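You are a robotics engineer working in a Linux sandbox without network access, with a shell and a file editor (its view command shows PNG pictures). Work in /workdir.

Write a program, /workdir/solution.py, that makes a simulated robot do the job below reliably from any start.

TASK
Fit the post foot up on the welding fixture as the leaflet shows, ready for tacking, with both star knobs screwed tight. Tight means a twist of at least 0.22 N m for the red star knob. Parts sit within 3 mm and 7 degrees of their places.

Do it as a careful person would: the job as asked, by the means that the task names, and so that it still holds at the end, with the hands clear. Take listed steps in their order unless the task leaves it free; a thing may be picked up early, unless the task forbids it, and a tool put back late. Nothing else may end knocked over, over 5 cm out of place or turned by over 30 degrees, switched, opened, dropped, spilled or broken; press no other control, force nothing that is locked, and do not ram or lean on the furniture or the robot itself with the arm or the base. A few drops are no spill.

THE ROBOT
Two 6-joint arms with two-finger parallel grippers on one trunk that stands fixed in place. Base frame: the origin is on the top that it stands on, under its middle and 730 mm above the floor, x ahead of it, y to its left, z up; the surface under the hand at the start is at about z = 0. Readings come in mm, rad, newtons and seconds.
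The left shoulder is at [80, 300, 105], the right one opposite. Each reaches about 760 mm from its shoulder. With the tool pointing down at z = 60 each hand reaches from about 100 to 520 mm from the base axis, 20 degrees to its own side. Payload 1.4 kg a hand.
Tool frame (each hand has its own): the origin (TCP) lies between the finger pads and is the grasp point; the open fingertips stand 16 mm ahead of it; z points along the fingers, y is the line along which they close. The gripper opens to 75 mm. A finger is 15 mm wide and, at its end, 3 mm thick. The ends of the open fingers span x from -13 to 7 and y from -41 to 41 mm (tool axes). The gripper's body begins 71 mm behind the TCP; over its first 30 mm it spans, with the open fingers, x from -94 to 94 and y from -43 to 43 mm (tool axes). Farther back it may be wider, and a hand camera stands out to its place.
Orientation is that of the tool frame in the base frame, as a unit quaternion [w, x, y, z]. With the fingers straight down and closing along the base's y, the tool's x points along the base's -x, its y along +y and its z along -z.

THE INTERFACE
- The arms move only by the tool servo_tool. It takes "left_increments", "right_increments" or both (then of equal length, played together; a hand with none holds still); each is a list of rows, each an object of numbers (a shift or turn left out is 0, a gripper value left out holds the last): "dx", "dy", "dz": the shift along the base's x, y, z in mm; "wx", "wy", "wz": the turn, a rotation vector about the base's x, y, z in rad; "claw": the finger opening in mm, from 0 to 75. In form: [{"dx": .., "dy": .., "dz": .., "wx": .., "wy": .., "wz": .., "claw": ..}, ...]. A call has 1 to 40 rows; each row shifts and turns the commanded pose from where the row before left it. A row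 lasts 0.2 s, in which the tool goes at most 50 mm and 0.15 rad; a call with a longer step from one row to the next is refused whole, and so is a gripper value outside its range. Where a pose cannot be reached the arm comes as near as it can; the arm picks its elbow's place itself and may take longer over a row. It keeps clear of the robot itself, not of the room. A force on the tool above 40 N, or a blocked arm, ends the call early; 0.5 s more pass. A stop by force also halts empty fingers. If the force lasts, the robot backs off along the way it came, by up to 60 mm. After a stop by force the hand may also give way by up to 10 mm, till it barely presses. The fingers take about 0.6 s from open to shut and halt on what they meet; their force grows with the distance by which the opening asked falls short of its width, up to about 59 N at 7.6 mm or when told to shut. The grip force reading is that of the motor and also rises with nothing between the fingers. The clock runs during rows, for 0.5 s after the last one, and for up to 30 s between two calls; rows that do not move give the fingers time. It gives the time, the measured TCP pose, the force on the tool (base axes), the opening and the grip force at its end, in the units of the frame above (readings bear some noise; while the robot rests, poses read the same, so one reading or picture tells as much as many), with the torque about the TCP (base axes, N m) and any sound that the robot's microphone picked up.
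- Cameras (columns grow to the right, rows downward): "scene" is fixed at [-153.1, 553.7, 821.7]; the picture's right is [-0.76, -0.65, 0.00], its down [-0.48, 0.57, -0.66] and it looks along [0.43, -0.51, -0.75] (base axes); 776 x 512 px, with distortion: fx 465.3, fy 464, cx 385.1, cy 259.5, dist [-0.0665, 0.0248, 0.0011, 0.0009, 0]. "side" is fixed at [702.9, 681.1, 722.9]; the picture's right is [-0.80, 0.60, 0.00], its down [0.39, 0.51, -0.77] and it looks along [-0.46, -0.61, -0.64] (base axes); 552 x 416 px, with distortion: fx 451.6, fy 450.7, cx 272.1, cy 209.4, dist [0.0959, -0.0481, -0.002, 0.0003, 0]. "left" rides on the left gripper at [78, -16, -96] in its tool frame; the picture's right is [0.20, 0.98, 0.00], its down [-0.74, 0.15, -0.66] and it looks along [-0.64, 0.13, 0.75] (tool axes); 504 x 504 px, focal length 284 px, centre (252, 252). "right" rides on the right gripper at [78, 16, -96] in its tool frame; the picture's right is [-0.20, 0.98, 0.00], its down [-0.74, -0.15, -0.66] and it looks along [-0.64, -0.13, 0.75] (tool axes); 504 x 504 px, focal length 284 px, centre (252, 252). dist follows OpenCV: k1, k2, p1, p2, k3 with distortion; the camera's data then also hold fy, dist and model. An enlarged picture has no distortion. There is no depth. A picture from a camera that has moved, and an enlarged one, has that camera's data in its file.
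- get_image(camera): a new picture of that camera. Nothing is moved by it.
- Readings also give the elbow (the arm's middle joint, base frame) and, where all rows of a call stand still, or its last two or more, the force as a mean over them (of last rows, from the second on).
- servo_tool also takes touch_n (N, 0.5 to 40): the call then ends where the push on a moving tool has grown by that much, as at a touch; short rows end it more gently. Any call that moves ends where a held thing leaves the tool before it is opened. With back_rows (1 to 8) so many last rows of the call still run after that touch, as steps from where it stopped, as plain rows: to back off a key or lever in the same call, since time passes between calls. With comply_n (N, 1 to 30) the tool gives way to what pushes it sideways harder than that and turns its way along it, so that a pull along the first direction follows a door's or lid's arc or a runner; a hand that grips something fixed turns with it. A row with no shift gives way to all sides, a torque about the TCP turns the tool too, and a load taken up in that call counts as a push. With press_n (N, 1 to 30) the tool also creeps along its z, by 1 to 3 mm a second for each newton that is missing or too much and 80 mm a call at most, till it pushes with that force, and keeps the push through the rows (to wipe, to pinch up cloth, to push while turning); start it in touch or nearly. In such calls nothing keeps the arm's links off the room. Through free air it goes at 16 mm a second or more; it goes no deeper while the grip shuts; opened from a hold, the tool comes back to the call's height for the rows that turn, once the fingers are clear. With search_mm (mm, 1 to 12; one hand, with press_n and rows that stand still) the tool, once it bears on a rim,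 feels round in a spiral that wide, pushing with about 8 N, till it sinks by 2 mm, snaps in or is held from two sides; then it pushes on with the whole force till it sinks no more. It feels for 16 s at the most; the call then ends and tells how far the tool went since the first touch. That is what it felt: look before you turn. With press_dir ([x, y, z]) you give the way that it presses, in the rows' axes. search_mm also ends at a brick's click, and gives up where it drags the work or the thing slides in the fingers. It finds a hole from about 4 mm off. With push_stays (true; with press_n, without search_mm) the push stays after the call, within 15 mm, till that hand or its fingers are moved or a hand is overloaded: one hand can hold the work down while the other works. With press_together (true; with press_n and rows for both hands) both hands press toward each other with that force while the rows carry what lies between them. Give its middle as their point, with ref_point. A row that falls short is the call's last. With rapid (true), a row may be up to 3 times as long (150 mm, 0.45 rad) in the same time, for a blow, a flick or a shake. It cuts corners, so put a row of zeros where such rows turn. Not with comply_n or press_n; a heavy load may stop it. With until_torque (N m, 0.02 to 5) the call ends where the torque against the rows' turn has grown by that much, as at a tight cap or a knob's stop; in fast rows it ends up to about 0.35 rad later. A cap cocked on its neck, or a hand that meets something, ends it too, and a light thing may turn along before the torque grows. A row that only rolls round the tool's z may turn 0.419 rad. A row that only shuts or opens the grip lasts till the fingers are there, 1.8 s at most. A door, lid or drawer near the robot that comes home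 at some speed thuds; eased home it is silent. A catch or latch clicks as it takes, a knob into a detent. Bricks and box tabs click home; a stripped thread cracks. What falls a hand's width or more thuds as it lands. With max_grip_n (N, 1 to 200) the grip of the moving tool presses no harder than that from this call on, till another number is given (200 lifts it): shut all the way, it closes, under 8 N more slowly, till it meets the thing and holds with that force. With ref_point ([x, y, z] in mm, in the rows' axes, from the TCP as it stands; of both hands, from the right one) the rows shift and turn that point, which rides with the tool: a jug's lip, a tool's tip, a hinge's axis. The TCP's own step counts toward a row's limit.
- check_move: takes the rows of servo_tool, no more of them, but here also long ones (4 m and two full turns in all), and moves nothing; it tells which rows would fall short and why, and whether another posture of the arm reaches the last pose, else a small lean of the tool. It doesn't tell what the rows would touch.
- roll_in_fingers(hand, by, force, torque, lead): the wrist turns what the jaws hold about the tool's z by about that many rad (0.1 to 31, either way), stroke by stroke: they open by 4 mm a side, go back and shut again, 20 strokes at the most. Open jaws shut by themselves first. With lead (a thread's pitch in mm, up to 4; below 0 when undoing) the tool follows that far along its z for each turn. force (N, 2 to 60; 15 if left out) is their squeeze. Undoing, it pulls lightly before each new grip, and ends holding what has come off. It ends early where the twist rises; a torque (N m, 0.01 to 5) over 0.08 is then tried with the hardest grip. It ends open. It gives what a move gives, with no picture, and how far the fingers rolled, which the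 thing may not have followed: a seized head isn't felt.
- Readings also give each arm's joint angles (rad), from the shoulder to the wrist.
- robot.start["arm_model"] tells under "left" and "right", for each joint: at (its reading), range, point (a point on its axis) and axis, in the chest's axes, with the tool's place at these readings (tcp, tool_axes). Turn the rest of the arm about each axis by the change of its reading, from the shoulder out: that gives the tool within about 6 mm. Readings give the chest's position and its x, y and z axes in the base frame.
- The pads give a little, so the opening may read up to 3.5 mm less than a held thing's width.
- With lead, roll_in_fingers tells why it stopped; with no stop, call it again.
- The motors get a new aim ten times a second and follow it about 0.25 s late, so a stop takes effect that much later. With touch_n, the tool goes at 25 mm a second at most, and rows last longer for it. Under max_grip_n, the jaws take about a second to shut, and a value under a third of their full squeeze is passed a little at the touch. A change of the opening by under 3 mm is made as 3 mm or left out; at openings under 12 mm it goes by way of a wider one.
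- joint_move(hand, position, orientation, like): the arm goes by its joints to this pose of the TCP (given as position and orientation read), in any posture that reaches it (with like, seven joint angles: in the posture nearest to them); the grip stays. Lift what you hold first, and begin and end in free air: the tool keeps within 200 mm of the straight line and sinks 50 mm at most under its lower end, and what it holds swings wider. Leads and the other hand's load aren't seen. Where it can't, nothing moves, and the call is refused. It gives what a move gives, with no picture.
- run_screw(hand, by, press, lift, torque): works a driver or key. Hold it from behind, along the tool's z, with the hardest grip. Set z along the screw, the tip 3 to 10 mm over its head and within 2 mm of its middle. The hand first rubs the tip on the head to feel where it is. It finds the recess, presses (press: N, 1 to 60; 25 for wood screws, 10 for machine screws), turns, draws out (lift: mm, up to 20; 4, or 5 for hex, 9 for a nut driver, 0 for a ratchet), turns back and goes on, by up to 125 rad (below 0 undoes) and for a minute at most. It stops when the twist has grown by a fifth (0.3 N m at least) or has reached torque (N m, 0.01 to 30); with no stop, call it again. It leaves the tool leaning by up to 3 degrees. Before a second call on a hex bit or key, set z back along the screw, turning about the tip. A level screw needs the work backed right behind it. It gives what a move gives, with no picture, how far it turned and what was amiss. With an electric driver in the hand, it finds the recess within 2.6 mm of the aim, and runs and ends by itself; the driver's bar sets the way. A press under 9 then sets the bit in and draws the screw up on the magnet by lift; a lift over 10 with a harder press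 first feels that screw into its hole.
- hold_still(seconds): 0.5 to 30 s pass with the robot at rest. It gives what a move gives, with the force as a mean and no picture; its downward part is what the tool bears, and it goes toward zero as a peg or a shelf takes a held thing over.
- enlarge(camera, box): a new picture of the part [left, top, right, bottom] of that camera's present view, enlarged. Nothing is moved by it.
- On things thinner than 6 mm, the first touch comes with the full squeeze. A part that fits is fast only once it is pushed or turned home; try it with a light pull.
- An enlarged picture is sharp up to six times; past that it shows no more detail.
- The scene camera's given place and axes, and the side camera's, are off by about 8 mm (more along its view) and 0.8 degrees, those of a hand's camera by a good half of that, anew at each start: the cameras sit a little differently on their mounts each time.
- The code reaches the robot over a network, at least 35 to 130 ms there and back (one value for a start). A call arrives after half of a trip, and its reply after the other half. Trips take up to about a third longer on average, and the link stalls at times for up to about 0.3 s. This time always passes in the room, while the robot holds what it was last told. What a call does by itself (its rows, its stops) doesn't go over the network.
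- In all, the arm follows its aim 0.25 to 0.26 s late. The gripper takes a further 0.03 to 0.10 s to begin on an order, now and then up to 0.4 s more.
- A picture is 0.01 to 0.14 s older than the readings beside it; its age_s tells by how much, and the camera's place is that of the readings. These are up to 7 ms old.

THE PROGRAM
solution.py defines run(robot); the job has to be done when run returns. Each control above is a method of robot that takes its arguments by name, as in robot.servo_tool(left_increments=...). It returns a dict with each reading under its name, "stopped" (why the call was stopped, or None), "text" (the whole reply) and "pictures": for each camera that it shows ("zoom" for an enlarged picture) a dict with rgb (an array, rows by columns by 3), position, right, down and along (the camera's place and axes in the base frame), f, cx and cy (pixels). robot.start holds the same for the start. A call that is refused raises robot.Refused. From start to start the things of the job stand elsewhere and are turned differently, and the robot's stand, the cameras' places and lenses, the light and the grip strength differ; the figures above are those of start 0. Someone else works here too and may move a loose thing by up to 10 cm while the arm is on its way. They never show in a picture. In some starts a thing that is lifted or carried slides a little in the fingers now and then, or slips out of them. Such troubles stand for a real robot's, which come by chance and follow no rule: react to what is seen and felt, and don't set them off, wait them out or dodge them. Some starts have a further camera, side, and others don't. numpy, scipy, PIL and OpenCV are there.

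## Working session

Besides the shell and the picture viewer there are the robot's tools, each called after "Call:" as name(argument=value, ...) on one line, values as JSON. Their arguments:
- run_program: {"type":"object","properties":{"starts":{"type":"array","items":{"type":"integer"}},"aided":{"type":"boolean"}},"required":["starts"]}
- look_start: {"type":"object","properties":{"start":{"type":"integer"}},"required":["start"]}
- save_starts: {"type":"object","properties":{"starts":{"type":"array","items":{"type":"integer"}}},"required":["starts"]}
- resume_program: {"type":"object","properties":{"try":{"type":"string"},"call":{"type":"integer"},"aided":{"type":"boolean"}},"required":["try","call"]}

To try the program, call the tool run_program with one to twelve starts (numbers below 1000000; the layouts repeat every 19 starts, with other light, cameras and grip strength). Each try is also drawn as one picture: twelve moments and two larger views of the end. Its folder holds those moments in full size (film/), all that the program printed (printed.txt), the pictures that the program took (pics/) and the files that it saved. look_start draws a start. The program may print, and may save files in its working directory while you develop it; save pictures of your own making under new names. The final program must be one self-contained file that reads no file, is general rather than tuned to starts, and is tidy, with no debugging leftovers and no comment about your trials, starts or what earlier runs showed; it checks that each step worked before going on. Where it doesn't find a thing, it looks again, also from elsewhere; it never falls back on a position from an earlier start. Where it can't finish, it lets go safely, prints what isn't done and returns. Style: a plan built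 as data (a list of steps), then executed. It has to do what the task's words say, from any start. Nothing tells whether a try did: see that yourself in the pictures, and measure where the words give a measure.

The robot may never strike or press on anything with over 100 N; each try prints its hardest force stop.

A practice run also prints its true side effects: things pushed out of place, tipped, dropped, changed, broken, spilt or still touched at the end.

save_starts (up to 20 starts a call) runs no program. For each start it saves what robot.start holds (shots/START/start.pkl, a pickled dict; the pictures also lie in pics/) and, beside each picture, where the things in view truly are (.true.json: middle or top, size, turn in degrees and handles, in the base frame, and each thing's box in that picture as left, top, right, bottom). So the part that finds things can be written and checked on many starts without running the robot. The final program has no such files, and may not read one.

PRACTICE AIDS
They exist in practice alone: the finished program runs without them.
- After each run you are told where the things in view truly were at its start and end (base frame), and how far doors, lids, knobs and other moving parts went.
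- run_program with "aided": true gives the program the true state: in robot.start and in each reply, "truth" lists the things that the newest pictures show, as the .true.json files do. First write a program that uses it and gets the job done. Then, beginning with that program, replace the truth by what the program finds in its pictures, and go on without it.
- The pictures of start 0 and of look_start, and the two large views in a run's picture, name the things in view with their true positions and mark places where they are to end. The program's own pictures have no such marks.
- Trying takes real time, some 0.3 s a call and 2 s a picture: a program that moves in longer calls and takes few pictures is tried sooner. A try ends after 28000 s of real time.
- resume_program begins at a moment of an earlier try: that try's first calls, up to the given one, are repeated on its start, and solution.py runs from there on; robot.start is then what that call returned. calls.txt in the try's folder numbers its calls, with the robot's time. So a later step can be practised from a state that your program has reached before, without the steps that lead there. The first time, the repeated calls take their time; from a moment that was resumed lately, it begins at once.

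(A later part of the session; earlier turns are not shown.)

```bash
cd /workdir; cat src/a_math.py src/b_kin.py src/c_shape.py src/d_parts.py
```

```text
"""Fits the post foot up on the welding fixture with two arms, guided by the cameras."""
import collections
import contextlib
import functools
import itertools
import math

import cv2
import numpy as np
from scipy.spatial import ConvexHull

cv2.setNumThreads(1)

# ---------------------------------------------------------------- poses (mm, rad; 4 x 4 matrices)

EX, EY, EZ = np.eye(3)
DEG = math.pi / 180
SPIN = np.array([np.cross(np.eye(3), axis) for axis in np.eye(3)])


def unit(v):
    v = np.asarray(v, float)
    return v / np.maximum(np.linalg.norm(v, axis=-1, keepdims=True), 1e-12)


def norm(v):
    return float(np.linalg.norm(v))


def rot(vector):
    return cv2.Rodrigues(np.asarray(vector, float).reshape(3, 1))[0]


def rotvec(R):
    axis = np.array([R[2, 1] - R[1, 2], R[0, 2] - R[2, 0], R[1, 0] - R[0, 1]]) / 2
    sine, cosine = norm(axis), (np.trace(R) - 1) / 2
    if sine < 1e-6:
        return axis if cosine > 0 else cv2.Rodrigues(np.ascontiguousarray(R))[0].ravel()
    return axis / sine * math.atan2(sine, cosine)


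def pose(p=(0, 0, 0), R=None):
    T = np.eye(4)
    T[:3, 3] = p
    if R is not None:
        T[:3, :3] = R
    return T


def shift(x=0., y=0., z=0.):
    return pose((x, y, z))


def turn(axis, degrees):
    return pose(R=rot(np.asarray(axis, float) * degrees * DEG))


def inv(T):
    return pose(-T[:3, :3].T @ T[:3, 3], T[:3, :3].T)


def apply(T, points):
    """The points carried by one pose, or by each of a stack of poses."""
    return np.asarray(points) @ np.swapaxes(T[..., :3, :3], -1, -2) + (T[:3, 3] if T.ndim == 2 else T[..., None, :3, 3])


def nudge(T, d):
    """T shifted by d[:3] and turned by d[3:] about its own origin, in the outer frame's axes."""
    return pose(T[:3, 3] + d[:3], rot(d[3:]) @ T[:3, :3])


def gap(A, B):
    """The nudge that takes pose A to pose B."""
    return np.r_[B[:3, 3] - A[:3, 3], rotvec(B[:3, :3] @ A[:3, :3].T)]


def align(a, b):
    """The least rotation that takes direction a to direction b."""
    axis = np.cross(a, b)
    if norm(axis) < 1e-9 and np.dot(a, b) < 0:
        return rot(unit(np.cross(a, EX if abs(a[0]) < .9 else EY)) * math.pi)
    return rot(unit(axis) * math.atan2(norm(axis), np.dot(a, b)))


def plumb(T):
    """T with its z set straight up or straight down, whichever is nearer."""
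    return pose(T[:3, 3], align(T[:3, 2], EZ * np.sign(T[2, 2])) @ T[:3, :3])


def orthonormal(M):
    u, _, vt = np.linalg.svd(M)
    return u @ vt


def from_quaternion(q):
    v = np.asarray(q[1:], float)
    return rot(unit(v) * 2 * math.atan2(norm(v), q[0]))


def cross(a, b):
    a, b = np.asarray(a), np.asarray(b)
    return np.stack([a[..., 1] * b[..., 2] - a[..., 2] * b[..., 1], a[..., 2] * b[..., 0] - a[..., 0] * b[..., 2],
                     a[..., 0] * b[..., 1] - a[..., 1] * b[..., 0]], -1)


def dot(a, b):
    return np.einsum("...i,...i->...", a, b)


def wrap(angle):
    return (angle + math.pi) % (2 * math.pi) - math.pi


def yaws(count):
    return np.array([turn(EZ, 360 * i / count) for i in range(count)])


SAME = np.eye(4)
DOWN = turn(EY, 180)


# ---------------------------------------------------------------- arm kinematics

SIDE = {"left": 1, "right": -1}
LINKS = np.array([[0, 0, 0], [20.4, 0, 105], [0, 0, 264], [-60, 0, 244.6], [0, 0, 74], [0, 0, 0], [44, 0, 166.2]])
AXES = np.array([EZ, EY, EY, EY, EX, EZ])
SPINS = [np.cross(np.eye(3), axis) for axis in AXES]
LOW = np.array([-2.55, -1.536, .42, -1.536, -1.536, -2.059])
HIGH = np.array([2.55, 2.059, 3.054, 1.536, 1.536, 2.059])


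def shoulder(hand):
    return np.array([60., 300. * SIDE[hand], 0.])


def chain(hand, q):
    """Tool pose, and a point on each joint's axis with that axis; for one set of angles or a stack of them."""
    p, R = shoulder(hand) + np.zeros(q.shape[:-1] + (3,)), np.eye(3)
    sines, cosines = np.sin(q)[..., None, None], np.cos(q)[..., None, None]
    points, axes = [], []
    for j, K in enumerate(SPINS):
        p = p + R @ LINKS[j]
        R = R @ (np.eye(3) + sines[..., j, :, :] * K + (1 - cosines[..., j, :, :]) * (K @ K))
        points.append(p)
        axes.append(R @ AXES[j])
    T = np.zeros(q.shape[:-1] + (4, 4))
    T[..., :3, :3], T[..., :3, 3], T[..., 3, 3] = R, p + R @ LINKS[6], 1
    return T, np.stack(points, -2), np.stack(axes, -2)


def forward(hand, q):
    return chain(hand, q)[0]


def joints(hand, T):
    """Joint angles for one tool pose or a stack of them; not a number where it is too far away."""
    R = T[..., :3, :3]
    w = T[..., :3, 3] - R @ LINKS[6] - shoulder(hand)
    yaw = np.arctan2(w[..., 1], w[..., 0])
    c, s = np.cos(yaw)[..., None], np.sin(yaw)[..., None]
    out, across = c * R[..., 0, :] + s * R[..., 1, :], c * R[..., 1, :] - s * R[..., 0, :]
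    pitch = (np.arctan2(out[..., 2], R[..., 2, 2]) + 1) % (2 * math.pi) - 1
    r = np.hypot(w[..., 0], w[..., 1]) - LINKS[1, 0] - LINKS[4, 2] * np.sin(pitch)
    z = w[..., 2] - LINKS[1, 2] - LINKS[4, 2] * np.cos(pitch)
    upper, fore = LINKS[2, 2], norm(LINKS[3])
    with np.errstate(invalid="ignore"):
        bend = np.arccos((r * r + z * z - upper ** 2 - fore ** 2) / (2 * upper * fore))
    lift = np.arctan2(r, z) - np.arctan2(fore * np.sin(bend), upper + fore * np.cos(bend))
    elbow = bend - math.atan2(LINKS[3, 0], LINKS[3, 2])
    return np.stack([yaw, lift, elbow, pitch - lift - elbow, -np.arcsin(np.clip(across[..., 2], -1, 1)),
                     np.arctan2(across[..., 0], across[..., 1])], -1)


def slack(q):
    """How far the joints are from their nearest stop, or the wrist from the foot's axis; below zero out of reach."""
    pitches = np.cumsum(q[..., 1:4], -1)
    wrist = LINKS[1, 0] + np.sin(pitches) @ LINKS[2:5, 2] + np.cos(pitches) @ LINKS[2:5, 0]
    return np.nan_to_num(np.minimum(np.minimum(q - LOW, HIGH - q).min(-1), (wrist - 45) / 300), nan=-1.)


# ---------------------------------------------------------------- solid models

def rectangle(width, depth, x=0., y=0.):
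    return np.array([[-1, -1], [1, -1], [1, 1], [-1, 1]]) * [width / 2, depth / 2] + [x, y]


def circle(radius, x=0., y=0., sides=24):
    a = (np.arange(sides) + .5) * 2 * math.pi / sides
    return np.c_[x + radius * np.cos(a), y + radius * np.sin(a)]


def mirrored(half):
    """An anticlockwise outline from its right half, listed from the bottom up."""
    half = np.array(half, float)
    return np.r_[half, half[::-1] * [-1, 1]]


class Shape:
    """A rigid thing: points along its edges to match with pictures, convex pieces for hiding and collision."""

    def __init__(self, spacing=1.5):
        self.spacing, self.lines, self.cones, self.pieces = spacing, [], [], []

    def line(self, a, b, face_a, face_b):
        count = max(1, int(norm(b - a) / self.spacing + .37))
        points = a + np.outer((np.arange(count) + .5) / count, b - a)
        self.lines.append(np.c_[points, np.tile(np.r_[(b - a) / count, face_a, face_b], (count, 1))])

    def rim(self, outline, z, up, frame=SAME, hole=False):
        points, R = apply(frame, np.c_[outline, np.full(len(outline), z)]), frame[:3, :3]
        for a, b in zip(points, np.roll(points, -1, 0)):
            self.line(a, b, R[:, 2] * up, unit(cross(b - a, R[:, 2])) * (-1 if hole else 1))

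    def piece(self, outline, z0, z1, frame=SAME):
        self.pieces.append(apply(frame, [(x, y, z) for x, y in outline for z in (z0, z1)]))

    def prism(self, outline, z0, z1, holes=(), pieces=None, frame=SAME):
        for z, up in ((z0, -1), (z1, 1)):
            self.rim(outline, z, up, frame)
            for hole in holes:
                self.rim(hole, z, up, frame, hole=True)
        sides = unit(np.roll(outline, -1, 0) - outline)
        outward = np.c_[sides[:, 1], -sides[:, 0], np.zeros(len(sides))] @ frame[:3, :3].T
        for i, (x, y) in enumerate(outline):
            if sides[i - 1, 0] * sides[i, 1] - sides[i - 1, 1] * sides[i, 0] > .45:
                self.line(*apply(frame, [(x, y, z0), (x, y, z1)]), outward[i - 1], outward[i])
        for part in [outline] if pieces is None else pieces:
            self.piece(part, z0, z1, frame)
        return self

    def lathe(self, profile, x=0., y=0.):
        """A convex turned piece; its profile is (radius, z) from the bottom up."""
        profile = np.array(profile, float)
        steps = np.diff(np.r_[[[0, profile[0, 1]]], profile, [[0, profile[-1, 1]]]], axis=0)
        faces = unit(np.c_[steps[:, 1], -steps[:, 0]])
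        for (r, z), below, above in zip(profile, faces, faces[1:]):
            count = max(8, int(2 * math.pi * r / self.spacing + .37))
            out = np.c_[circle(1, sides=count), np.zeros(count)]
            self.lines.append(np.c_[out * r + [x, y, z], cross(EZ, out) * 2 * math.pi * r / count,
                                    out * below[0] + EZ * below[1], out * above[0] + EZ * above[1]])
        self.cones += [(x, y, *a, *b) for a, b in zip(profile, profile[1:])]
        self.pieces.append(np.array([(u, v, z) for r, z in profile for u, v in circle(r, x, y, 12)]))
        return self

    def loft(self, sections):
        """A piece through a row of cross sections, each a loop of corners; the first is its free end."""
        sections = np.array(sections, float)
        for i, (a, b) in enumerate(zip(sections, sections[1:])):
            faces = unit(cross(np.roll(b, -1, 0) - a, b - np.roll(a, -1, 0)))
            faces *= np.sign(dot(faces, a + np.roll(a, -1, 0) - 2 * a.mean(0)))[:, None]
            for k in range(len(a)):
                self.line(a[k], b[k], faces[k - 1], faces[k])
                if i == 0:
                    self.line(a[k - 1], a[k], faces[k - 1], EZ * np.sign(a[0, 2] - b[0, 2]))
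            self.pieces.append(np.r_[a, b])
        return self

    def finish(self):
        self.samples = np.concatenate(self.lines) if self.lines else np.zeros((0, 12))
        hulls = [np.unique(ConvexHull(p).equations.round(4), axis=0) for p in self.pieces]
        self.planes = np.concatenate(hulls)
        self.starts = np.cumsum([0] + [len(h) for h in hulls[:-1]])
        self.corners = np.concatenate(self.pieces)
        self.low, self.high = self.corners.min(0), self.corners.max(0)
        self.middle = (self.low + self.high) / 2
        self.radius = np.linalg.norm(self.corners - self.middle, axis=1).max()
        return self

    def edges(self, eye):
        """Edge points facing the eye: place, step along the edge, outward direction, and whether on the outline."""
        P, step, a, b = np.split(self.samples, 4, axis=1)
        sight = unit(eye - P)
        fa, fb = dot(a, sight), dot(b, sight)
        seen = np.maximum(fa, fb) > .03
        rows = [np.c_[P, step, unit(a + b), np.minimum(fa, fb) < .03][seen]]
        for x, y, r0, z0, r1, z1 in self.cones:
            toward, slope = eye[:2] - [x, y], (r1 - r0) / (z1 - z0)
            cosine = (r0 + slope * (eye[2] - z0)) / max(norm(toward), 1e-6)
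            if abs(cosine) < 1:
                count = max(1, int((z1 - z0) / self.spacing + .37))
                for angle in math.atan2(toward[1], toward[0]) + math.acos(cosine) * np.array([1, -1]):
                    out = np.array([math.cos(angle), math.sin(angle), 0])
                    along = (out * (r1 - r0) + EZ * (z1 - z0)) / count
                    points = out * r0 + [x, y, z0] + np.outer(np.arange(count) + .5, along)
                    rows.append(np.c_[points, np.tile(np.r_[along, unit(out - EZ * slope), 1], (count, 1))])
        return np.concatenate(rows)

    def distance(self, points):
        """About how far the points are outside; below zero inside."""
        heights = points @ self.planes[:, :3].T + self.planes[:, 3]
        return np.maximum.reduceat(heights, self.starts, axis=-1).min(-1)

    def hides(self, points, eye, margin=0.):
        """Which points the eye cannot see for this shape, grown by the margin."""
        ray = points - eye
        t = np.clip(ray @ (self.middle - eye) / dot(ray, ray), 0, 1)
        near = np.linalg.norm(eye + ray * t[:, None] - self.middle, axis=1) < self.radius + 2 * margin + 1
        hidden = np.zeros(len(points), bool)
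        if near.any():
            start = (points[near] @ self.planes[:, :3].T + self.planes[:, 3] - margin).astype(np.float32)
            end = (self.planes[:, :3] @ eye + self.planes[:, 3] - margin).astype(np.float32)
            t = start / (start - end + 1e-9)
            enter = np.where(start > 0, np.where(end > 0, 2, t), 0)
            leave = np.where((end > 0) & (start <= 0), t, 1)
            hidden[near] = (np.maximum.reduceat(enter, self.starts, axis=1)
                            < np.minimum.reduceat(leave, self.starts, axis=1)).any(1)
        return hidden


class Rod:
    """A link of an arm, as a round-ended rod between two points."""

    def __init__(self, a, b, girth):
        self.a, self.b, self.girth = a, b, girth
        self.middle, self.radius = (a + b) / 2, np.linalg.norm(b - a, axis=-1) / 2 + girth

    def distance(self, points):
        a, along = self.a[..., None, :], (self.b - self.a)[..., None, :]
        t = np.clip(dot(points - a, along) / dot(along, along), 0, 1)
        return np.linalg.norm(points - a - t[..., None] * along, axis=-1) - self.girth

    def hides(self, points, eye, margin=0.):
        ray, centres = points - eye, np.linspace(self.a, self.b, 8) - eye
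        squared, along = dot(ray, ray)[:, None], ray @ centres.T
        t = np.clip(along / squared, 0, 1)
        return (t * t * squared - 2 * t * along + dot(centres, centres) < (self.girth + margin) ** 2).any(1)


# ---------------------------------------------------------------- the parts, the furniture and the hand

UPRIGHT = pose(R=np.array([EY, EZ, EX]).T)
PEG = [(2.6, -13), (4.2, -11.4), (4.2, 0)]
DECK = 24.
GREEN, YELLOW, BLUE, RED = (-.75, -.52), (.3, -1.9), (-.5, .65), (1.15, -.15)  # logs of red and blue over green


def box(x0, x1, y0, y1):
    return np.array([(x0, y0), (x1, y0), (x1, y1), (x0, y1)], float)


def tab(y):
    return [(y - 7, 0), (y - 7, -5.5), (y - 5.5, -7), (y + 5.5, -7), (y + 7, -5.5), (y + 7, 0)]


def plate(outline, pieces, pairs=()):
    """A 5 mm plate standing in the y-z plane; each of the pairs is a piece that it has on both sides."""
    pieces = list(pieces) + [np.array(piece) * [side, 1] for piece in pairs for side in (1, -1)]
    return Shape().prism(np.array(outline, float), -2.5, 2.5, pieces=pieces, frame=UPRIGHT)


def gusset_shape():
    body = [(-14, 0), (14, 0), (14, 32), (4.3, 32), (-14, 7)]
    return plate(body[:1] + tab(0) + body[1:], [body, tab(0)])


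def cheek_shape():
    horn = [(30, 48.3), (28.3, 50), (21.7, 50), (20, 48.3), (20, 25)]
    middle = [(14, 25), (14, 48.3), (12.3, 50)]
    return plate(mirrored(tab(16) + [(30, 0)] + horn + middle), [box(-30, 30, 0, 25), mirrored(middle)],
                 [tab(16), horn + [(30, 25)]])


def web_shape():
    middle, top = [(10.3, 0), (12, 1.7), (12, 25)], [(7, 50), (7, 57.5), (5.5, 59)]
    leg = [(18, 25), (18, 1.7), (19.7, 0), (23.3, 0), (25, 1.7)]
    return plate(mirrored(middle + leg + [(25, 50)] + top), [box(-25, 25, 25, 50), mirrored(middle), mirrored(top)],
                 [leg + [(25, 25)]])


def sole_shape():
    holes = [hole for s in (1, -1) for hole in (circle(5.6, 0, 60 * s), rectangle(6, 15, 0, 35 * s),
                                                rectangle(6, 15, 15, 16 * s), rectangle(6, 15, -15, 16 * s))]
    return Shape().prism(rectangle(50, 160), 0, 8, holes)


def crown_shape():
    return Shape().prism(rectangle(50, 70), 0, 6, [circle(11.3)] + [rectangle(15.3, 6.2, 0, y) for y in (17, -17)])


def knob_shape():
    ring = circle(1, sides=60)
    star = ring * (16.3 + 1.75 * np.cos((np.arange(60) + .5) * math.pi / 5))[:, None]
    shape = Shape().lathe([(10, 0), (10, 9.3)])
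    for outline, z, up in ((star, 9.3, -1), (star, 20.3, 1), (star - 1.64 * ring, 22.2, 1)):
        shape.rim(outline, z, up)
    for z, up in ((0, -1), (22.2, 1)):
        shape.rim(circle(4.3), z, up, hole=True)
    for first in (0, 10, 20):
        shape.piece(star[np.array([-3, -1, 0, 2, 27, 29, 30, 32]) + first], 9.3, 20.3)
    shape.piece(circle(14.7, sides=12), 9.3, 21.6)
    return shape


def pipe_shape():
    shape = Shape().lathe([(9.2, 0), (10.6, 1.4), (10.6, 83.6), (9.2, 85)])
    shape.rim(circle(7.8), 85, 1, hole=True)
    shape.rim(circle(7.8), 0, -1, hole=True)
    return shape


def fixture_shape():
    shape = Shape(2.).prism(rectangle(156, 336), -16.3, 0)
    for i, j in itertools.product(range(-2, 3), range(-5, 6)):
        if (i, abs(j)) == (0, 3):
            shape.lathe([(4, 0), (4, 41.3), (3, 42.5)], 0, 30 * j)
        else:
            shape.rim(circle(4.8, 30 * i, 30 * j, 14), 0, 1, hole=True)
        if (abs(i), abs(j)) in ((0, 2), (0, 4), (1, 1)):
            shape.rim(circle(8.74, 30 * i, 30 * j), 0, 1, hole=True)
    return shape.finish()


def furniture_shape():
    """The wooden holders that are screwed to the table round the fixture, in the fixture's frame."""
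    holders = [(-60, 40, 230, 440, 20), (98, 112, 190, 350, 13), (-55, 45, -445, -225, 18)]
    lath, shape = (100, 130, -435, -175, 14), Shape(2.)
    for *sides, height in holders:
        shape.prism(box(*sides), -DECK, height - DECK)
    shape.piece(box(*lath[:4]), -DECK, lath[4] - DECK)
    for x, y in itertools.product((-36, 16), (265, 320)):
        shape.rim(circle(5.2, x, y, 14), 20 - DECK, 1, hole=True)
    for x0, x1, y0, y1, _ in holders + [lath, (0, 0, -168, 168, 0)]:
        for y in (y0 - 11, y1 + 11):
            shape.prism(rectangle(23.5, 22, (x0 + x1) / 2, y), -DECK, 3 - DECK)
            shape.piece(circle(4.5, (x0 + x1) / 2, y, 6), -DECK, 6 - DECK)
    return shape.finish()


def walls_shape():
    """The room's walls along the far side and the right end of the table, in the fixture's frame."""
    shape = Shape()
    shape.piece(box(-400, 900, -1100, -625), -DECK, 900)
    shape.piece(box(460, 900, -1100, 1100), -DECK, 900)
    return shape.finish()


def mast_shape():
    shape = Shape().lathe([(51, 0), (51, 40)])
    for x0, x1, half, height in ((-34, 34, 34, 58), (-30, 30, 30, 118), (-55, 18, 22, 200), (-140, -15, 22, 450)):
        shape.piece(box(x0, x1, -half, half), 0, height)
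    return shape.finish()


class Kind:
    """A sort of part: its shape and colour, into how many like turns it divides about its z, which of its
    directions can point up when it lies free, its grips as (closing axis, width, points between the pads),
    and whether it is the same upside down."""

    def __init__(self, name, shape, colour, turns, ups, grips, flips=False):
        self.name, self.shape, self.colour, self.grips = name, shape.finish(), colour, grips
        self.round, self.symmetries = turns == 24, yaws(turns)
        self.skin = np.r_[shape.corners, shape.edges(np.array([900., 0, 0]))[::4, :3], shape.samples[::6, :3]]
        cloud = np.random.default_rng(0).uniform(shape.low, shape.high, (400, 3))
        self.core = cloud[shape.distance(cloud) < -1.5][:60]
        self.mass = 7.8e-6 * np.prod(shape.high - shape.low) * np.mean(shape.distance(cloud) < 0)
        self.ups = unit(ups)
        self.rests = [self.resting(up) for up in self.ups]
        self.tumbles = [self.resting((turn(EZ, round_) @ turn(EY, tilt))[:3, 2]) for tilt in range(0, 91 if flips else 181, 18)
                        for round_ in np.arange(0, 360 / turns, 22.5 / max(math.sin(tilt * DEG), .06))]

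    def resting(self, up):
        """The pose in which this direction points up and the part touches the table."""
        T = pose(R=align(up, EZ))
        return shift(z=-apply(T, self.shape.corners)[:, 2].min()) @ T


BAR = Kind("rest bar", Shape().prism(rectangle(77.6, 15.1), 0, 13.8).lathe(PEG, 30).lathe(PEG, -30), None, 2, [EZ, EY, -EZ],
           [(EY, 16, [(x, 0, 7.5) for x in (-18, 0, 18)]), (EZ, 14, [(x, 0, 7) for x in (-12, 0, 12)]),
            (EY, 8.4, [(x, 0, -7) for x in (-30, 30)])])
POST = Kind("heel post", Shape().lathe(PEG).lathe([(10, 0), (10, 22)]).lathe([(3.1, 22), (3.1, 26.3), (1.4, 28)]),
            GREEN, 24, [EZ, EX, (-.57, 0, -.82)], [(EY, 20, [(0, 0, z) for z in (4, 11, 17)])])
PIN = Kind("locating pin", Shape().lathe(PEG).lathe([(10, 0), (10, 14)]).lathe([(5.1, 14), (5.1, 26), (2.5, 34)]),
           YELLOW, 24, [EZ, EX, (-.94, 0, -.35)], [(EY, 20, [(0, 0, z) for z in (3, 8)]), (EY, 10.2, [(0, 0, 22)])])
SOLE = Kind("sole plate", sole_shape(), None, 2, [EZ], [(EX, 50, [(0, y, 4) for y in (-8, 0, 8)])], True)
STRAP = Kind("clamp strap", Shape().prism(box(-11, 11, -21, 39), 0, 11.8, [circle(4.7), circle(3.9, 0, 30)]), BLUE, 1,
             [EZ, EX], [(EX, 22, [(0, y, 6) for y in (-8, 8, 22)]), (EZ, 12, [(0, y, 6) for y in (-12, 15)])], True)
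KNOB = Kind("star knob", knob_shape(), RED, 6, [EZ, -EZ, EY, (0, -.8, .6)],
            [(EY, 31, [(0, 0, 15)]), (EX, 36, [(0, 0, 15)])])
GUSSET = Kind("gusset plate", gusset_shape(), None, 1, [EX, -EX],
              [(EX, 5, [(0, 8, 22), (0, 5, 14), (0, -3, 10)]), (EY, 28, [(0, 0, 5)])])
CHEEK = Kind("cheek plate", cheek_shape(), None, 2, [EX],
             [(EX, 5, [(0, 0, 38), (0, 0, 28), (0, 20, 14), (0, -20, 14)]), (EY, 60, [(0, 0, 12), (0, 0, 24)])])
WEB = Kind("web plate", web_shape(), None, 2, [EX],
           [(EX, 5, [(0, 0, 52), (0, 0, 46), (0, -14, 41), (0, 14, 41)]), (EY, 50, [(0, 0, 12), (0, 0, 26)])])
CROWN = Kind("crown plate", crown_shape(), None, 2, [EZ], [(EX, 50, [(0, y, 3) for y in (-10, 0, 10)])], True)
PIPE = Kind("socket pipe", pipe_shape(), None, 24, [EZ, EX], [(EY, 21.2, [(0, 0, z) for z in (22, 42, 66, 74)])], True)
FIXTURE, FURNITURE = fixture_shape(), furniture_shape()

FINGER = [(14, 6, -6.4, -.1, 2.8), (-13.5, 6, -29.7, .75, 7.5), (-40, 6.2, -53.7, 2.55, 18.5), (-57, 10, -69, 2.5, 22)]
MOUNTS = {hand: pose((78.4, -16.2 * s, -96.2), orthonormal(np.array(
    [[.203 * s, .979, 0], [-.7383, .1528 * s, -.657], [-.6432, .1335 * s, .754]]).T)) for hand, s in SIDE.items()}


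@functools.lru_cache(None)
def fingers_shape(opening, spacing=2., sections=4):
    """Both fingers, from their sections (z, front x, back x, inner face, outer face)."""
    shape = Shape(spacing)
    for side in (1, -1):
        shape.loft([[(x, side * (opening / 2 + y), z) for x, y in ((front, inner), (front, outer), (back, outer), (back, inner))]
                    for z, front, back, inner, outer in FINGER[:sections]])
    return shape.finish()


@functools.lru_cache(None)
def body_shape(opening):
    """The hand behind its fingers."""
    shape, half = Shape(16.), opening / 2
    for x0, x1, y0, y1, z0, z1 in ((-98, 12, half, half + 22, -71, -57), (-98, 12, -half - 22, -half, -71, -57),
                                   (-94, 4, -46, 46, -90, -66), (-96, -14, -32, 32, -195, -90)):
        shape.prism(box(x0, x1, y0, y1), z0, z1)
    return shape.finish()


def leaflet_shape(width=420., length=297., lean=27.):
    """The leaflet's stand, with its origin in the middle of the board's foot."""
    board = turn(EY, lean - 90)
    strips = [box(s, s + length / 24, -width / 2, width / 2) for s in np.arange(24) * length / 24]
    shape = Shape(5.).prism(box(0, length, -width / 2, width / 2), -2, 0, pieces=strips, frame=board)
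    shape.piece(box(length * math.sin(lean * DEG), 185, -width / 2, width / 2), 0, 150)
    return shape.finish()


LEAFLET = leaflet_shape()
```

```bash
cd /workdir; cat src/e_vision.py src/f_world.py
```

```text
# ---------------------------------------------------------------- pictures and model fitting

def sample(image, uv):
    """The image's values at pixel places of any shape."""
    flat = uv.reshape(-1, 2).astype(np.float32)
    count = len(flat)
    grid = np.zeros((count // 1024 + 1, 1024, 2), np.float32)
    grid.reshape(-1, 2)[:count] = flat
    values = cv2.remap(image, grid, None, cv2.INTER_LINEAR, borderMode=cv2.BORDER_CONSTANT, borderValue=0)
    return values.reshape(-1, *image.shape[2:])[:count].reshape(uv.shape[:-1] + image.shape[2:])


class View:
    """One picture with its lens, the camera's pose T, and the things in the way as (shape, pose, margin)."""

    def __init__(self, picture):
        self.rgb, self.f = np.ascontiguousarray(picture["rgb"], np.uint8), float(picture["f"])
        self.centre = np.array([picture["cx"], picture["cy"]], float) - .5
        if "dist" in picture:
            lens = np.array([[self.f, 0, self.centre[0]], [0, picture.get("fy", self.f), self.centre[1]], [0, 0, 1]])
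            even = np.array([[self.f, 0, self.centre[0]], [0, self.f, self.centre[1]], [0, 0, 1]])
            self.rgb = cv2.undistort(self.rgb, lens, np.array(picture["dist"], float), None, even)
        axes = np.array([picture["right"], picture["down"], picture["along"]], float).T
        self.told = pose(picture["position"], orthonormal(axes))
        self.T, self.size, self.blockers, self.bare = self.told, np.array(self.rgb.shape[1::-1]), [], None

    @property
    def eye(self):
        return self.T[:3, 3]

    def pixels(self, points):
        local = self.T[:3, :3].T @ (points.reshape(-1, 3) - self.eye).T
        uv = local[:2] * (self.f / np.maximum(local[2], 1e-3)) + self.centre[:, None]
        return uv.T.reshape(points.shape[:-1] + (2,))

    def rays(self, uv):
        flat = (np.asarray(uv, float) - self.centre) / self.f
        return unit(np.concatenate([flat, np.ones_like(flat[..., :1])], -1) @ self.T[:3, :3].T)

    def on_level(self, uv, z):
        rays = self.rays(uv)
        return self.eye + rays * (z - self.eye[2]) / np.minimum(rays[..., 2:], -1e-3)

    def scale(self, point):
        """Pixels to the millimetre at this point."""
        return self.f / max((point - self.eye) @ self.T[:3, 2], 1.)

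    def covers(self, points, border=3):
        uv = self.pixels(points)
        return ((uv > border) & (uv < self.size - 1 - border)).all(-1)

    def sees(self, points, blockers=None):
        seen = self.covers(points)
        blockers = self.blockers if blockers is None else blockers
        if seen.any() and blockers:
            ray = points[seen].mean(0) - self.eye
            size = np.linalg.norm(points[seen] - self.eye - ray, axis=1).max()
            middles = np.array([T[:3, :3] @ shape.middle + T[:3, 3] for shape, T, _ in blockers]) - self.eye
            t = np.linspace(0, 1, 25)[:, None]
            clear = (np.linalg.norm(middles - t[..., None] * ray, axis=2) - size * t).min(0) - norm(ray) / 48
            for (shape, T, margin), clearance in zip(blockers, clear):
                if clearance < shape.radius + margin and seen.any():
                    back = inv(T)
                    seen[seen] = ~shape.hides(apply(back, points[seen]), apply(back, self.eye), margin)
        return seen

    @functools.lru_cache(8)
    def slopes(self):
        """Gradients of brightness and two colour differences, in units of the least that counts as an edge."""
        tone = cv2.LUT(self.rgb, (255 * ((np.arange(256) + 6) / 261) ** .7).astype(np.float32))
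        mix = np.array([[.33, .34, .33], [.45, -.45, 0], [.25, .25, -.5]], np.float32)
        tone = cv2.GaussianBlur(cv2.transform(tone, mix), (0, 0), .9)
        gx, gy = cv2.Sobel(tone, -1, 1, 0, scale=.125), cv2.Sobel(tone, -1, 0, 1, scale=.125)
        floor = max(.9, 3.2 * float(np.percentile(np.linalg.norm(gx[::3, ::3], axis=2), 40)))
        return gx / floor, gy / floor

    @functools.lru_cache(8)
    def coloured(self, colour):
        """Which pixels have this colour."""
        logs = np.log(cv2.blur(self.rgb, (3, 3)).astype(np.float32) + 4)
        tint = logs[..., ::2] - logs[..., 1:2]
        tint -= np.median(tint[::5, ::5], axis=(0, 1)).clip(-.2, .2)
        along = tint @ unit(colour).astype(np.float32)
        return (along > .42 * norm(colour)) & (along > .92 * np.linalg.norm(tint, axis=2))

    def hidden(self, blockers):
        """Which pixels look at the table through one of the blockers."""
        grid = np.dstack(np.meshgrid(*(np.linspace(4, size - 5, 100) for size in self.size))).reshape(-1, 2)
        coarse = ~self.sees(self.on_level(grid, 0.), blockers).reshape(100, 100)
        return cv2.dilate(cv2.resize(coarse.astype(np.uint8), tuple(self.size.tolist())), np.ones((5, 5))) > 0

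    @functools.lru_cache(14)
    def grain(self, sigma):
        """Each pixel's edge direction as a doubled angle, about 1 long on a clear edge, smeared over sigma pixels."""
        gx, gy = self.slopes()
        xx, yy, xy = dot(gx, gx), dot(gy, gy), dot(gx, gy)
        energy = xx + yy
        around = cv2.GaussianBlur(energy, (0, 0), 2)
        field = np.dstack([xx - yy, 2 * xy]) / (.5 * energy + .7 * around + 1.2)[..., None]
        return cv2.GaussianBlur(field, (0, 0), sigma) * math.hypot(1, sigma / 1.6)

    def peaks(self, uv, normals, reach):
        """Edges across each normal within reach pixels: their offsets, and weights from 0 to 1."""
        steps = np.arange(-math.ceil(reach) - 1, math.ceil(reach) + 1.5)
        places = uv[:, None] + normals[:, None] * steps[:, None]
        gx, gy = (sample(g, places) for g in self.slopes())
        nx, ny = normals[:, 0, None, None], normals[:, 1, None, None]
        across, along = np.linalg.norm(gx * nx + gy * ny, axis=2), np.linalg.norm(gx * ny - gy * nx, axis=2)
        before, here, after = across[:, :-2], across[:, 1:-1], across[:, 2:]
        strength = np.maximum(here - 1.3 * along[:, 1:-1], 0) * (here >= before) * (here > after)
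        offsets = steps[1:-1] + np.clip(.5 * (before - after) / np.minimum(before - 2 * here + after, -1e-6), -.5, .5)
        return offsets, strength ** 2 / (strength ** 2 + 1.) * (strength > .35)


class Outline:
    """The edges of a group of shapes that one view shows, in the frame of the pose T that carries the group."""

    def __init__(self, view, group, T, most=700):
        self.view, rows = view, []
        for shape, place in group:
            whole = T @ place
            edges = shape.edges(apply(inv(whole), view.eye))
            edges = edges[view.covers(apply(whole, edges[:, :3]))]
            R = place[:3, :3].T
            rows.append(np.c_[apply(place, edges[:, :3]), edges[:, 3:6] @ R, edges[:, 6:9] @ R, edges[:, 9]])
        rows = np.concatenate(rows)
        stride = len(rows) // (2 * most) + 1
        rows = rows[::stride]
        own = [(shape, T @ place, 0.) for shape, place in group]
        rows = rows[view.sees(apply(T, rows[:, :3] + .35 * rows[:, 6:9]), own + view.blockers)]
        self.points, self.steps, self.outward, self.outer = rows[:, :3], rows[:, 3:6], rows[:, 6:9], rows[:, 9] > 0
        self.stride = stride

    def project(self, T):
        """Pixel places, normals and lengths of the edge points."""
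        uv = self.view.pixels(apply(T, self.points))
        along = (self.view.pixels(apply(T, self.points + .1 * self.steps)) - uv) * 10
        length = np.linalg.norm(along, axis=1) + 1e-9
        return uv, np.c_[along[:, 1], -along[:, 0]] / length[:, None], np.minimum(length * self.stride, 15)

    def jacobian(self, T, normals):
        """How far each point moves along its normal for a nudge of T."""
        view, points = self.view, apply(T, self.points)
        local = (points - view.eye) @ view.T[:3, :3]
        push = np.c_[normals, -dot(normals, local[:, :2]) / local[:, 2]] * view.f / local[:, 2:] @ view.T[:3, :3].T
        return np.c_[push, cross(points - T[:3, 3], push)]

    def scores(self, T, nudges, blur):
        """How well the edges lie on the picture's for each of many nudges of T."""
        if not len(self.points):
            return np.zeros(len(nudges))
        uv, normals, length = self.project(T)
        pick = slice(None, None, len(uv) // 160 + 1)
        arms = self.points[pick] @ T[:3, :3].T
        spins = (nudges[:, 3:] @ SPIN.reshape(3, 9)).reshape(-1, 3, 3)
        moved = arms @ (np.eye(3) - spins + spins @ spins / 2) + (T[:3, 3] + nudges[:, None, :3])
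        field = sample(self.view.grain(2 ** (round(2 * math.log2(max(blur, .7))) / 2)), self.view.pixels(moved))
        nx, ny = normals[pick].T
        agreement = np.clip(field[..., 0] * (nx * nx - ny * ny) + field[..., 1] * 2 * nx * ny, -.3, 1)
        weight = length[pick] * np.where(self.outer[pick], 1, .7)
        return agreement @ weight / weight.sum()


class Fit:
    """A fitted pose T, the share of its edges found, their length in pixels, and the information on the pose."""

    def __init__(self, T, share=0., length=0., information=np.zeros((6, 6))):
        self.T, self.share, self.length, self.information, self.merit = T, share, length, information, share


def spread(shift_mm, turn_degrees, R=np.eye(3)):
    """The covariance of a nudge, from its deviations along and about the axes R."""
    deviations = np.r_[np.ones(3) * shift_mm, np.ones(3) * turn_degrees * DEG]
    axes = np.kron(np.eye(2), R)
    return axes @ np.diag(deviations ** 2) @ axes.T


def refine(views, group, T, expected, covariance, reaches=(5, 3)):
    """Pull the pose T of a group of shapes onto the views' edges, held toward the expected pose."""
    prior, fit = np.linalg.inv(covariance), Fit(T)
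    for round_, reach in enumerate(reaches):
        last = round_ == len(reaches) - 1
        found = []
        for view in views:
            outline = Outline(view, group, T)
            if len(outline.points):
                uv, normals, length = outline.project(T)
                found.append((outline.jacobian(T, normals), length, *view.peaks(uv, normals, reach),
                              np.where(outline.outer, 1, .6)))
        if not found:
            return Fit(T)
        J, length, offsets, weights, worth = (np.concatenate(x) for x in zip(*found))
        d, pull = np.zeros(6), gap(T, expected)
        for width in np.geomspace(reach / 2, .7 if last else reach / 4, 6):
            miss = offsets - (J @ d)[:, None]
            likely = weights * np.exp(-.5 * (miss / width) ** 2)
            weight = likely.sum(1) / (likely.sum(1) + .25) * length / 30 / max(.45, width / 2) ** 2
            mean = (likely * miss).sum(1) / (likely.sum(1) + 1e-9)
            information = J.T @ (J * weight[:, None])
            d = d + np.linalg.solve(information + prior, J.T @ (weight * mean) + prior @ (pull - d))
        T = nudge(T, d)
        hit = (weights * np.exp(-.5 * ((offsets - (J @ d)[:, None]) / 1.2) ** 2)).max(1)
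        fit = Fit(T, float(hit @ (length * worth) / (length @ worth)), float(hit @ length), information)
    return fit


def surprise(T, expected, covariance):
    """The squared number of deviations by which T is off the expected pose."""
    d = gap(expected, T)
    return float(d @ np.linalg.solve(covariance, d))


NOISE = np.clip(np.random.default_rng(1).normal(size=(1500, 6)), -2.5, 2.5)


def locate(views, group, expected, covariance, tries=3):
    """Search round the expected pose as far as the covariance allows, then refine; the best fit."""
    outlines = [o for o in (Outline(view, group, expected) for view in views) if len(o.points) > 5]
    if not outlines:
        return Fit(expected)
    root = np.linalg.cholesky(covariance)
    motion = np.concatenate([o.jacobian(expected, o.project(expected)[1]) for o in outlines]) @ root
    _, sizes, modes = np.linalg.svd(motion / math.sqrt(len(motion)), full_matrices=False)
    seeds = [np.zeros(6)]
    if sizes[0] > 1.2:
        blur = max(1., np.prod(np.maximum(sizes[:3], 1)) ** (1 / 3) / 3.2)
        cloud = NOISE * 1.15 * np.where(sizes > .6 * blur, 1, 0)
        score = sum(o.scores(expected, cloud @ modes @ root.T, blur) for o in outlines) / len(outlines)
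        score = score - .004 * dot(cloud, cloud)
        seeds = []
        for _ in range(tries):
            best = cloud[np.argmax(score)]
            score = np.where(np.linalg.norm((cloud - best) * sizes, axis=1) < 1.6 * blur, -9, score)
            width = blur
            while width > 1.5:
                near = best + NOISE[:300] * np.minimum(width / np.maximum(sizes, 1e-6), .7) * .8
                width /= 2
                rating = sum(o.scores(expected, near @ modes @ root.T, width) for o in outlines) / len(outlines)
                best = near[np.argmax(rating - .004 * dot(near, near))]
            seeds.append(best @ modes @ root.T)
    fits = [refine(views, group, nudge(expected, seed), expected, covariance) for seed in seeds]
    return max(fits, key=lambda fit: fit.share - .004 * surprise(fit.T, expected, covariance))


# ---------------------------------------------------------------- what is known of the table

class Trouble(Exception):
    """Something did not go as meant; the step has to be looked at and tried anew."""


class Blocked(Trouble):
    """An arm cannot get to a posture."""

    def __init__(self, arm, q, why):
        super().__init__(f"the {arm.hand} arm {why}")
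        self.arm, self.q = arm, q


class Thing:
    """A part or a piece of furniture at the pose T."""

    def __init__(self, shape, T, kind=None, name=None):
        self.shape, self.T, self.kind, self.name = shape, T, kind, name or kind.name
        self.holder, self.step, self.depth = None, None, 0.

    @property
    def middle(self):
        return apply(self.T, self.shape.middle)


class Relief:
    """A height map of things, grown by each of the margins, to test many points at once."""

    CORNER, CELL, SIZE, MARGINS = np.array([-150., -825.]), 1.5, (620, 1130), (1.5, 4.5, 9.)

    def __init__(self, things):
        heights = np.full(self.SIZE, -99, np.float32)
        slabs = [apply(thing.T, piece) for thing in things for piece in thing.shape.pieces]
        for slab in sorted(slabs, key=lambda corners: corners[:, 2].max()):
            outline = cv2.convexHull(((slab[:, :2] - self.CORNER) / self.CELL * 16).astype(np.int32)[:, ::-1].copy())
            cv2.fillConvexPoly(heights, outline, float(slab[:, 2].max()), shift=4)
        self.bare, self.maps = np.maximum(heights, 0), []
        for margin in self.MARGINS:
            disc = cv2.getStructuringElement(cv2.MORPH_ELLIPSE, (2 * round(margin / self.CELL) + 1,) * 2)
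            self.maps.append(cv2.dilate(self.bare, disc) + margin * .6)
        self.wide, plus = [self.maps[-1]], cv2.getStructuringElement(cv2.MORPH_CROSS, (3, 3))
        for square, diamond in ((25, 7), (11, 4)):
            self.wide.append(cv2.dilate(cv2.dilate(self.wide[-1], np.ones((square, square))), plus, iterations=diamond))

    def cells(self, points):
        cells = np.clip((points[..., :2] - self.CORNER) / self.CELL + .5, 0, np.array(self.SIZE) - 1).astype(np.int32)
        return cells[..., 0] * self.SIZE[1] + cells[..., 1]

    def room(self, points):
        """For each point, how many of the margins it keeps."""
        index = self.cells(points)
        return sum((points[..., 2] > heights.ravel()[index]).astype(np.int8) for heights in self.maps)

    def height(self, points, width=0):
        """The greatest height within 9, 37 or 51 mm of each point, for the widths 0, 1 and 2."""
        return self.wide[width].ravel()[self.cells(points)]

    def ground(self, points):
        return self.bare.ravel()[self.cells(points)]


class World:
    def __init__(self):
        self.things, self.cell, self.kept = [], [], (None, None)
        self.unseen = 85.
        self.add(mast_shape(), SAME, name="mast")
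        for hand in SIDE:
            self.add(Shape().prism(rectangle(76, 204), 0, 8).finish(), pose(shoulder(hand)), name="arm's foot")

    def add(self, shape, T, kind=None, name=None):
        self.things.append(Thing(shape, T, kind, name))
        return self.things[-1]

    @property
    def fixture(self):
        return self.cell[0].T

    def set_fixture(self, T):
        """The furniture and the walls keep their places round the fixture."""
        self.cell = self.cell or [self.add(shape, T, name=name) for shape, name in (
            (FIXTURE, "fixture"), (FURNITURE, "furniture"), (walls_shape(), "walls"))]
        for thing in self.cell:
            thing.T = T

    def standing(self, without=None):
        return [thing for thing in self.things if thing.holder is None and thing is not without]

    def relief(self, without=None):
        things = self.standing(without)
        key = b"".join(thing.T.tobytes() for thing in things)
        if self.kept[0] != key:
            self.kept = key, Relief(things)
        return self.kept[1]

    def blockers(self, without=(), margin=0.):
        return [(thing.shape, thing.T, margin) for thing in self.things if thing not in without]

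    def unveil(self, views, *things):
        """Let everything but these things stand in the way of the views."""
        for view in views:
            view.blockers = view.hands + self.blockers(things)
        return views
```

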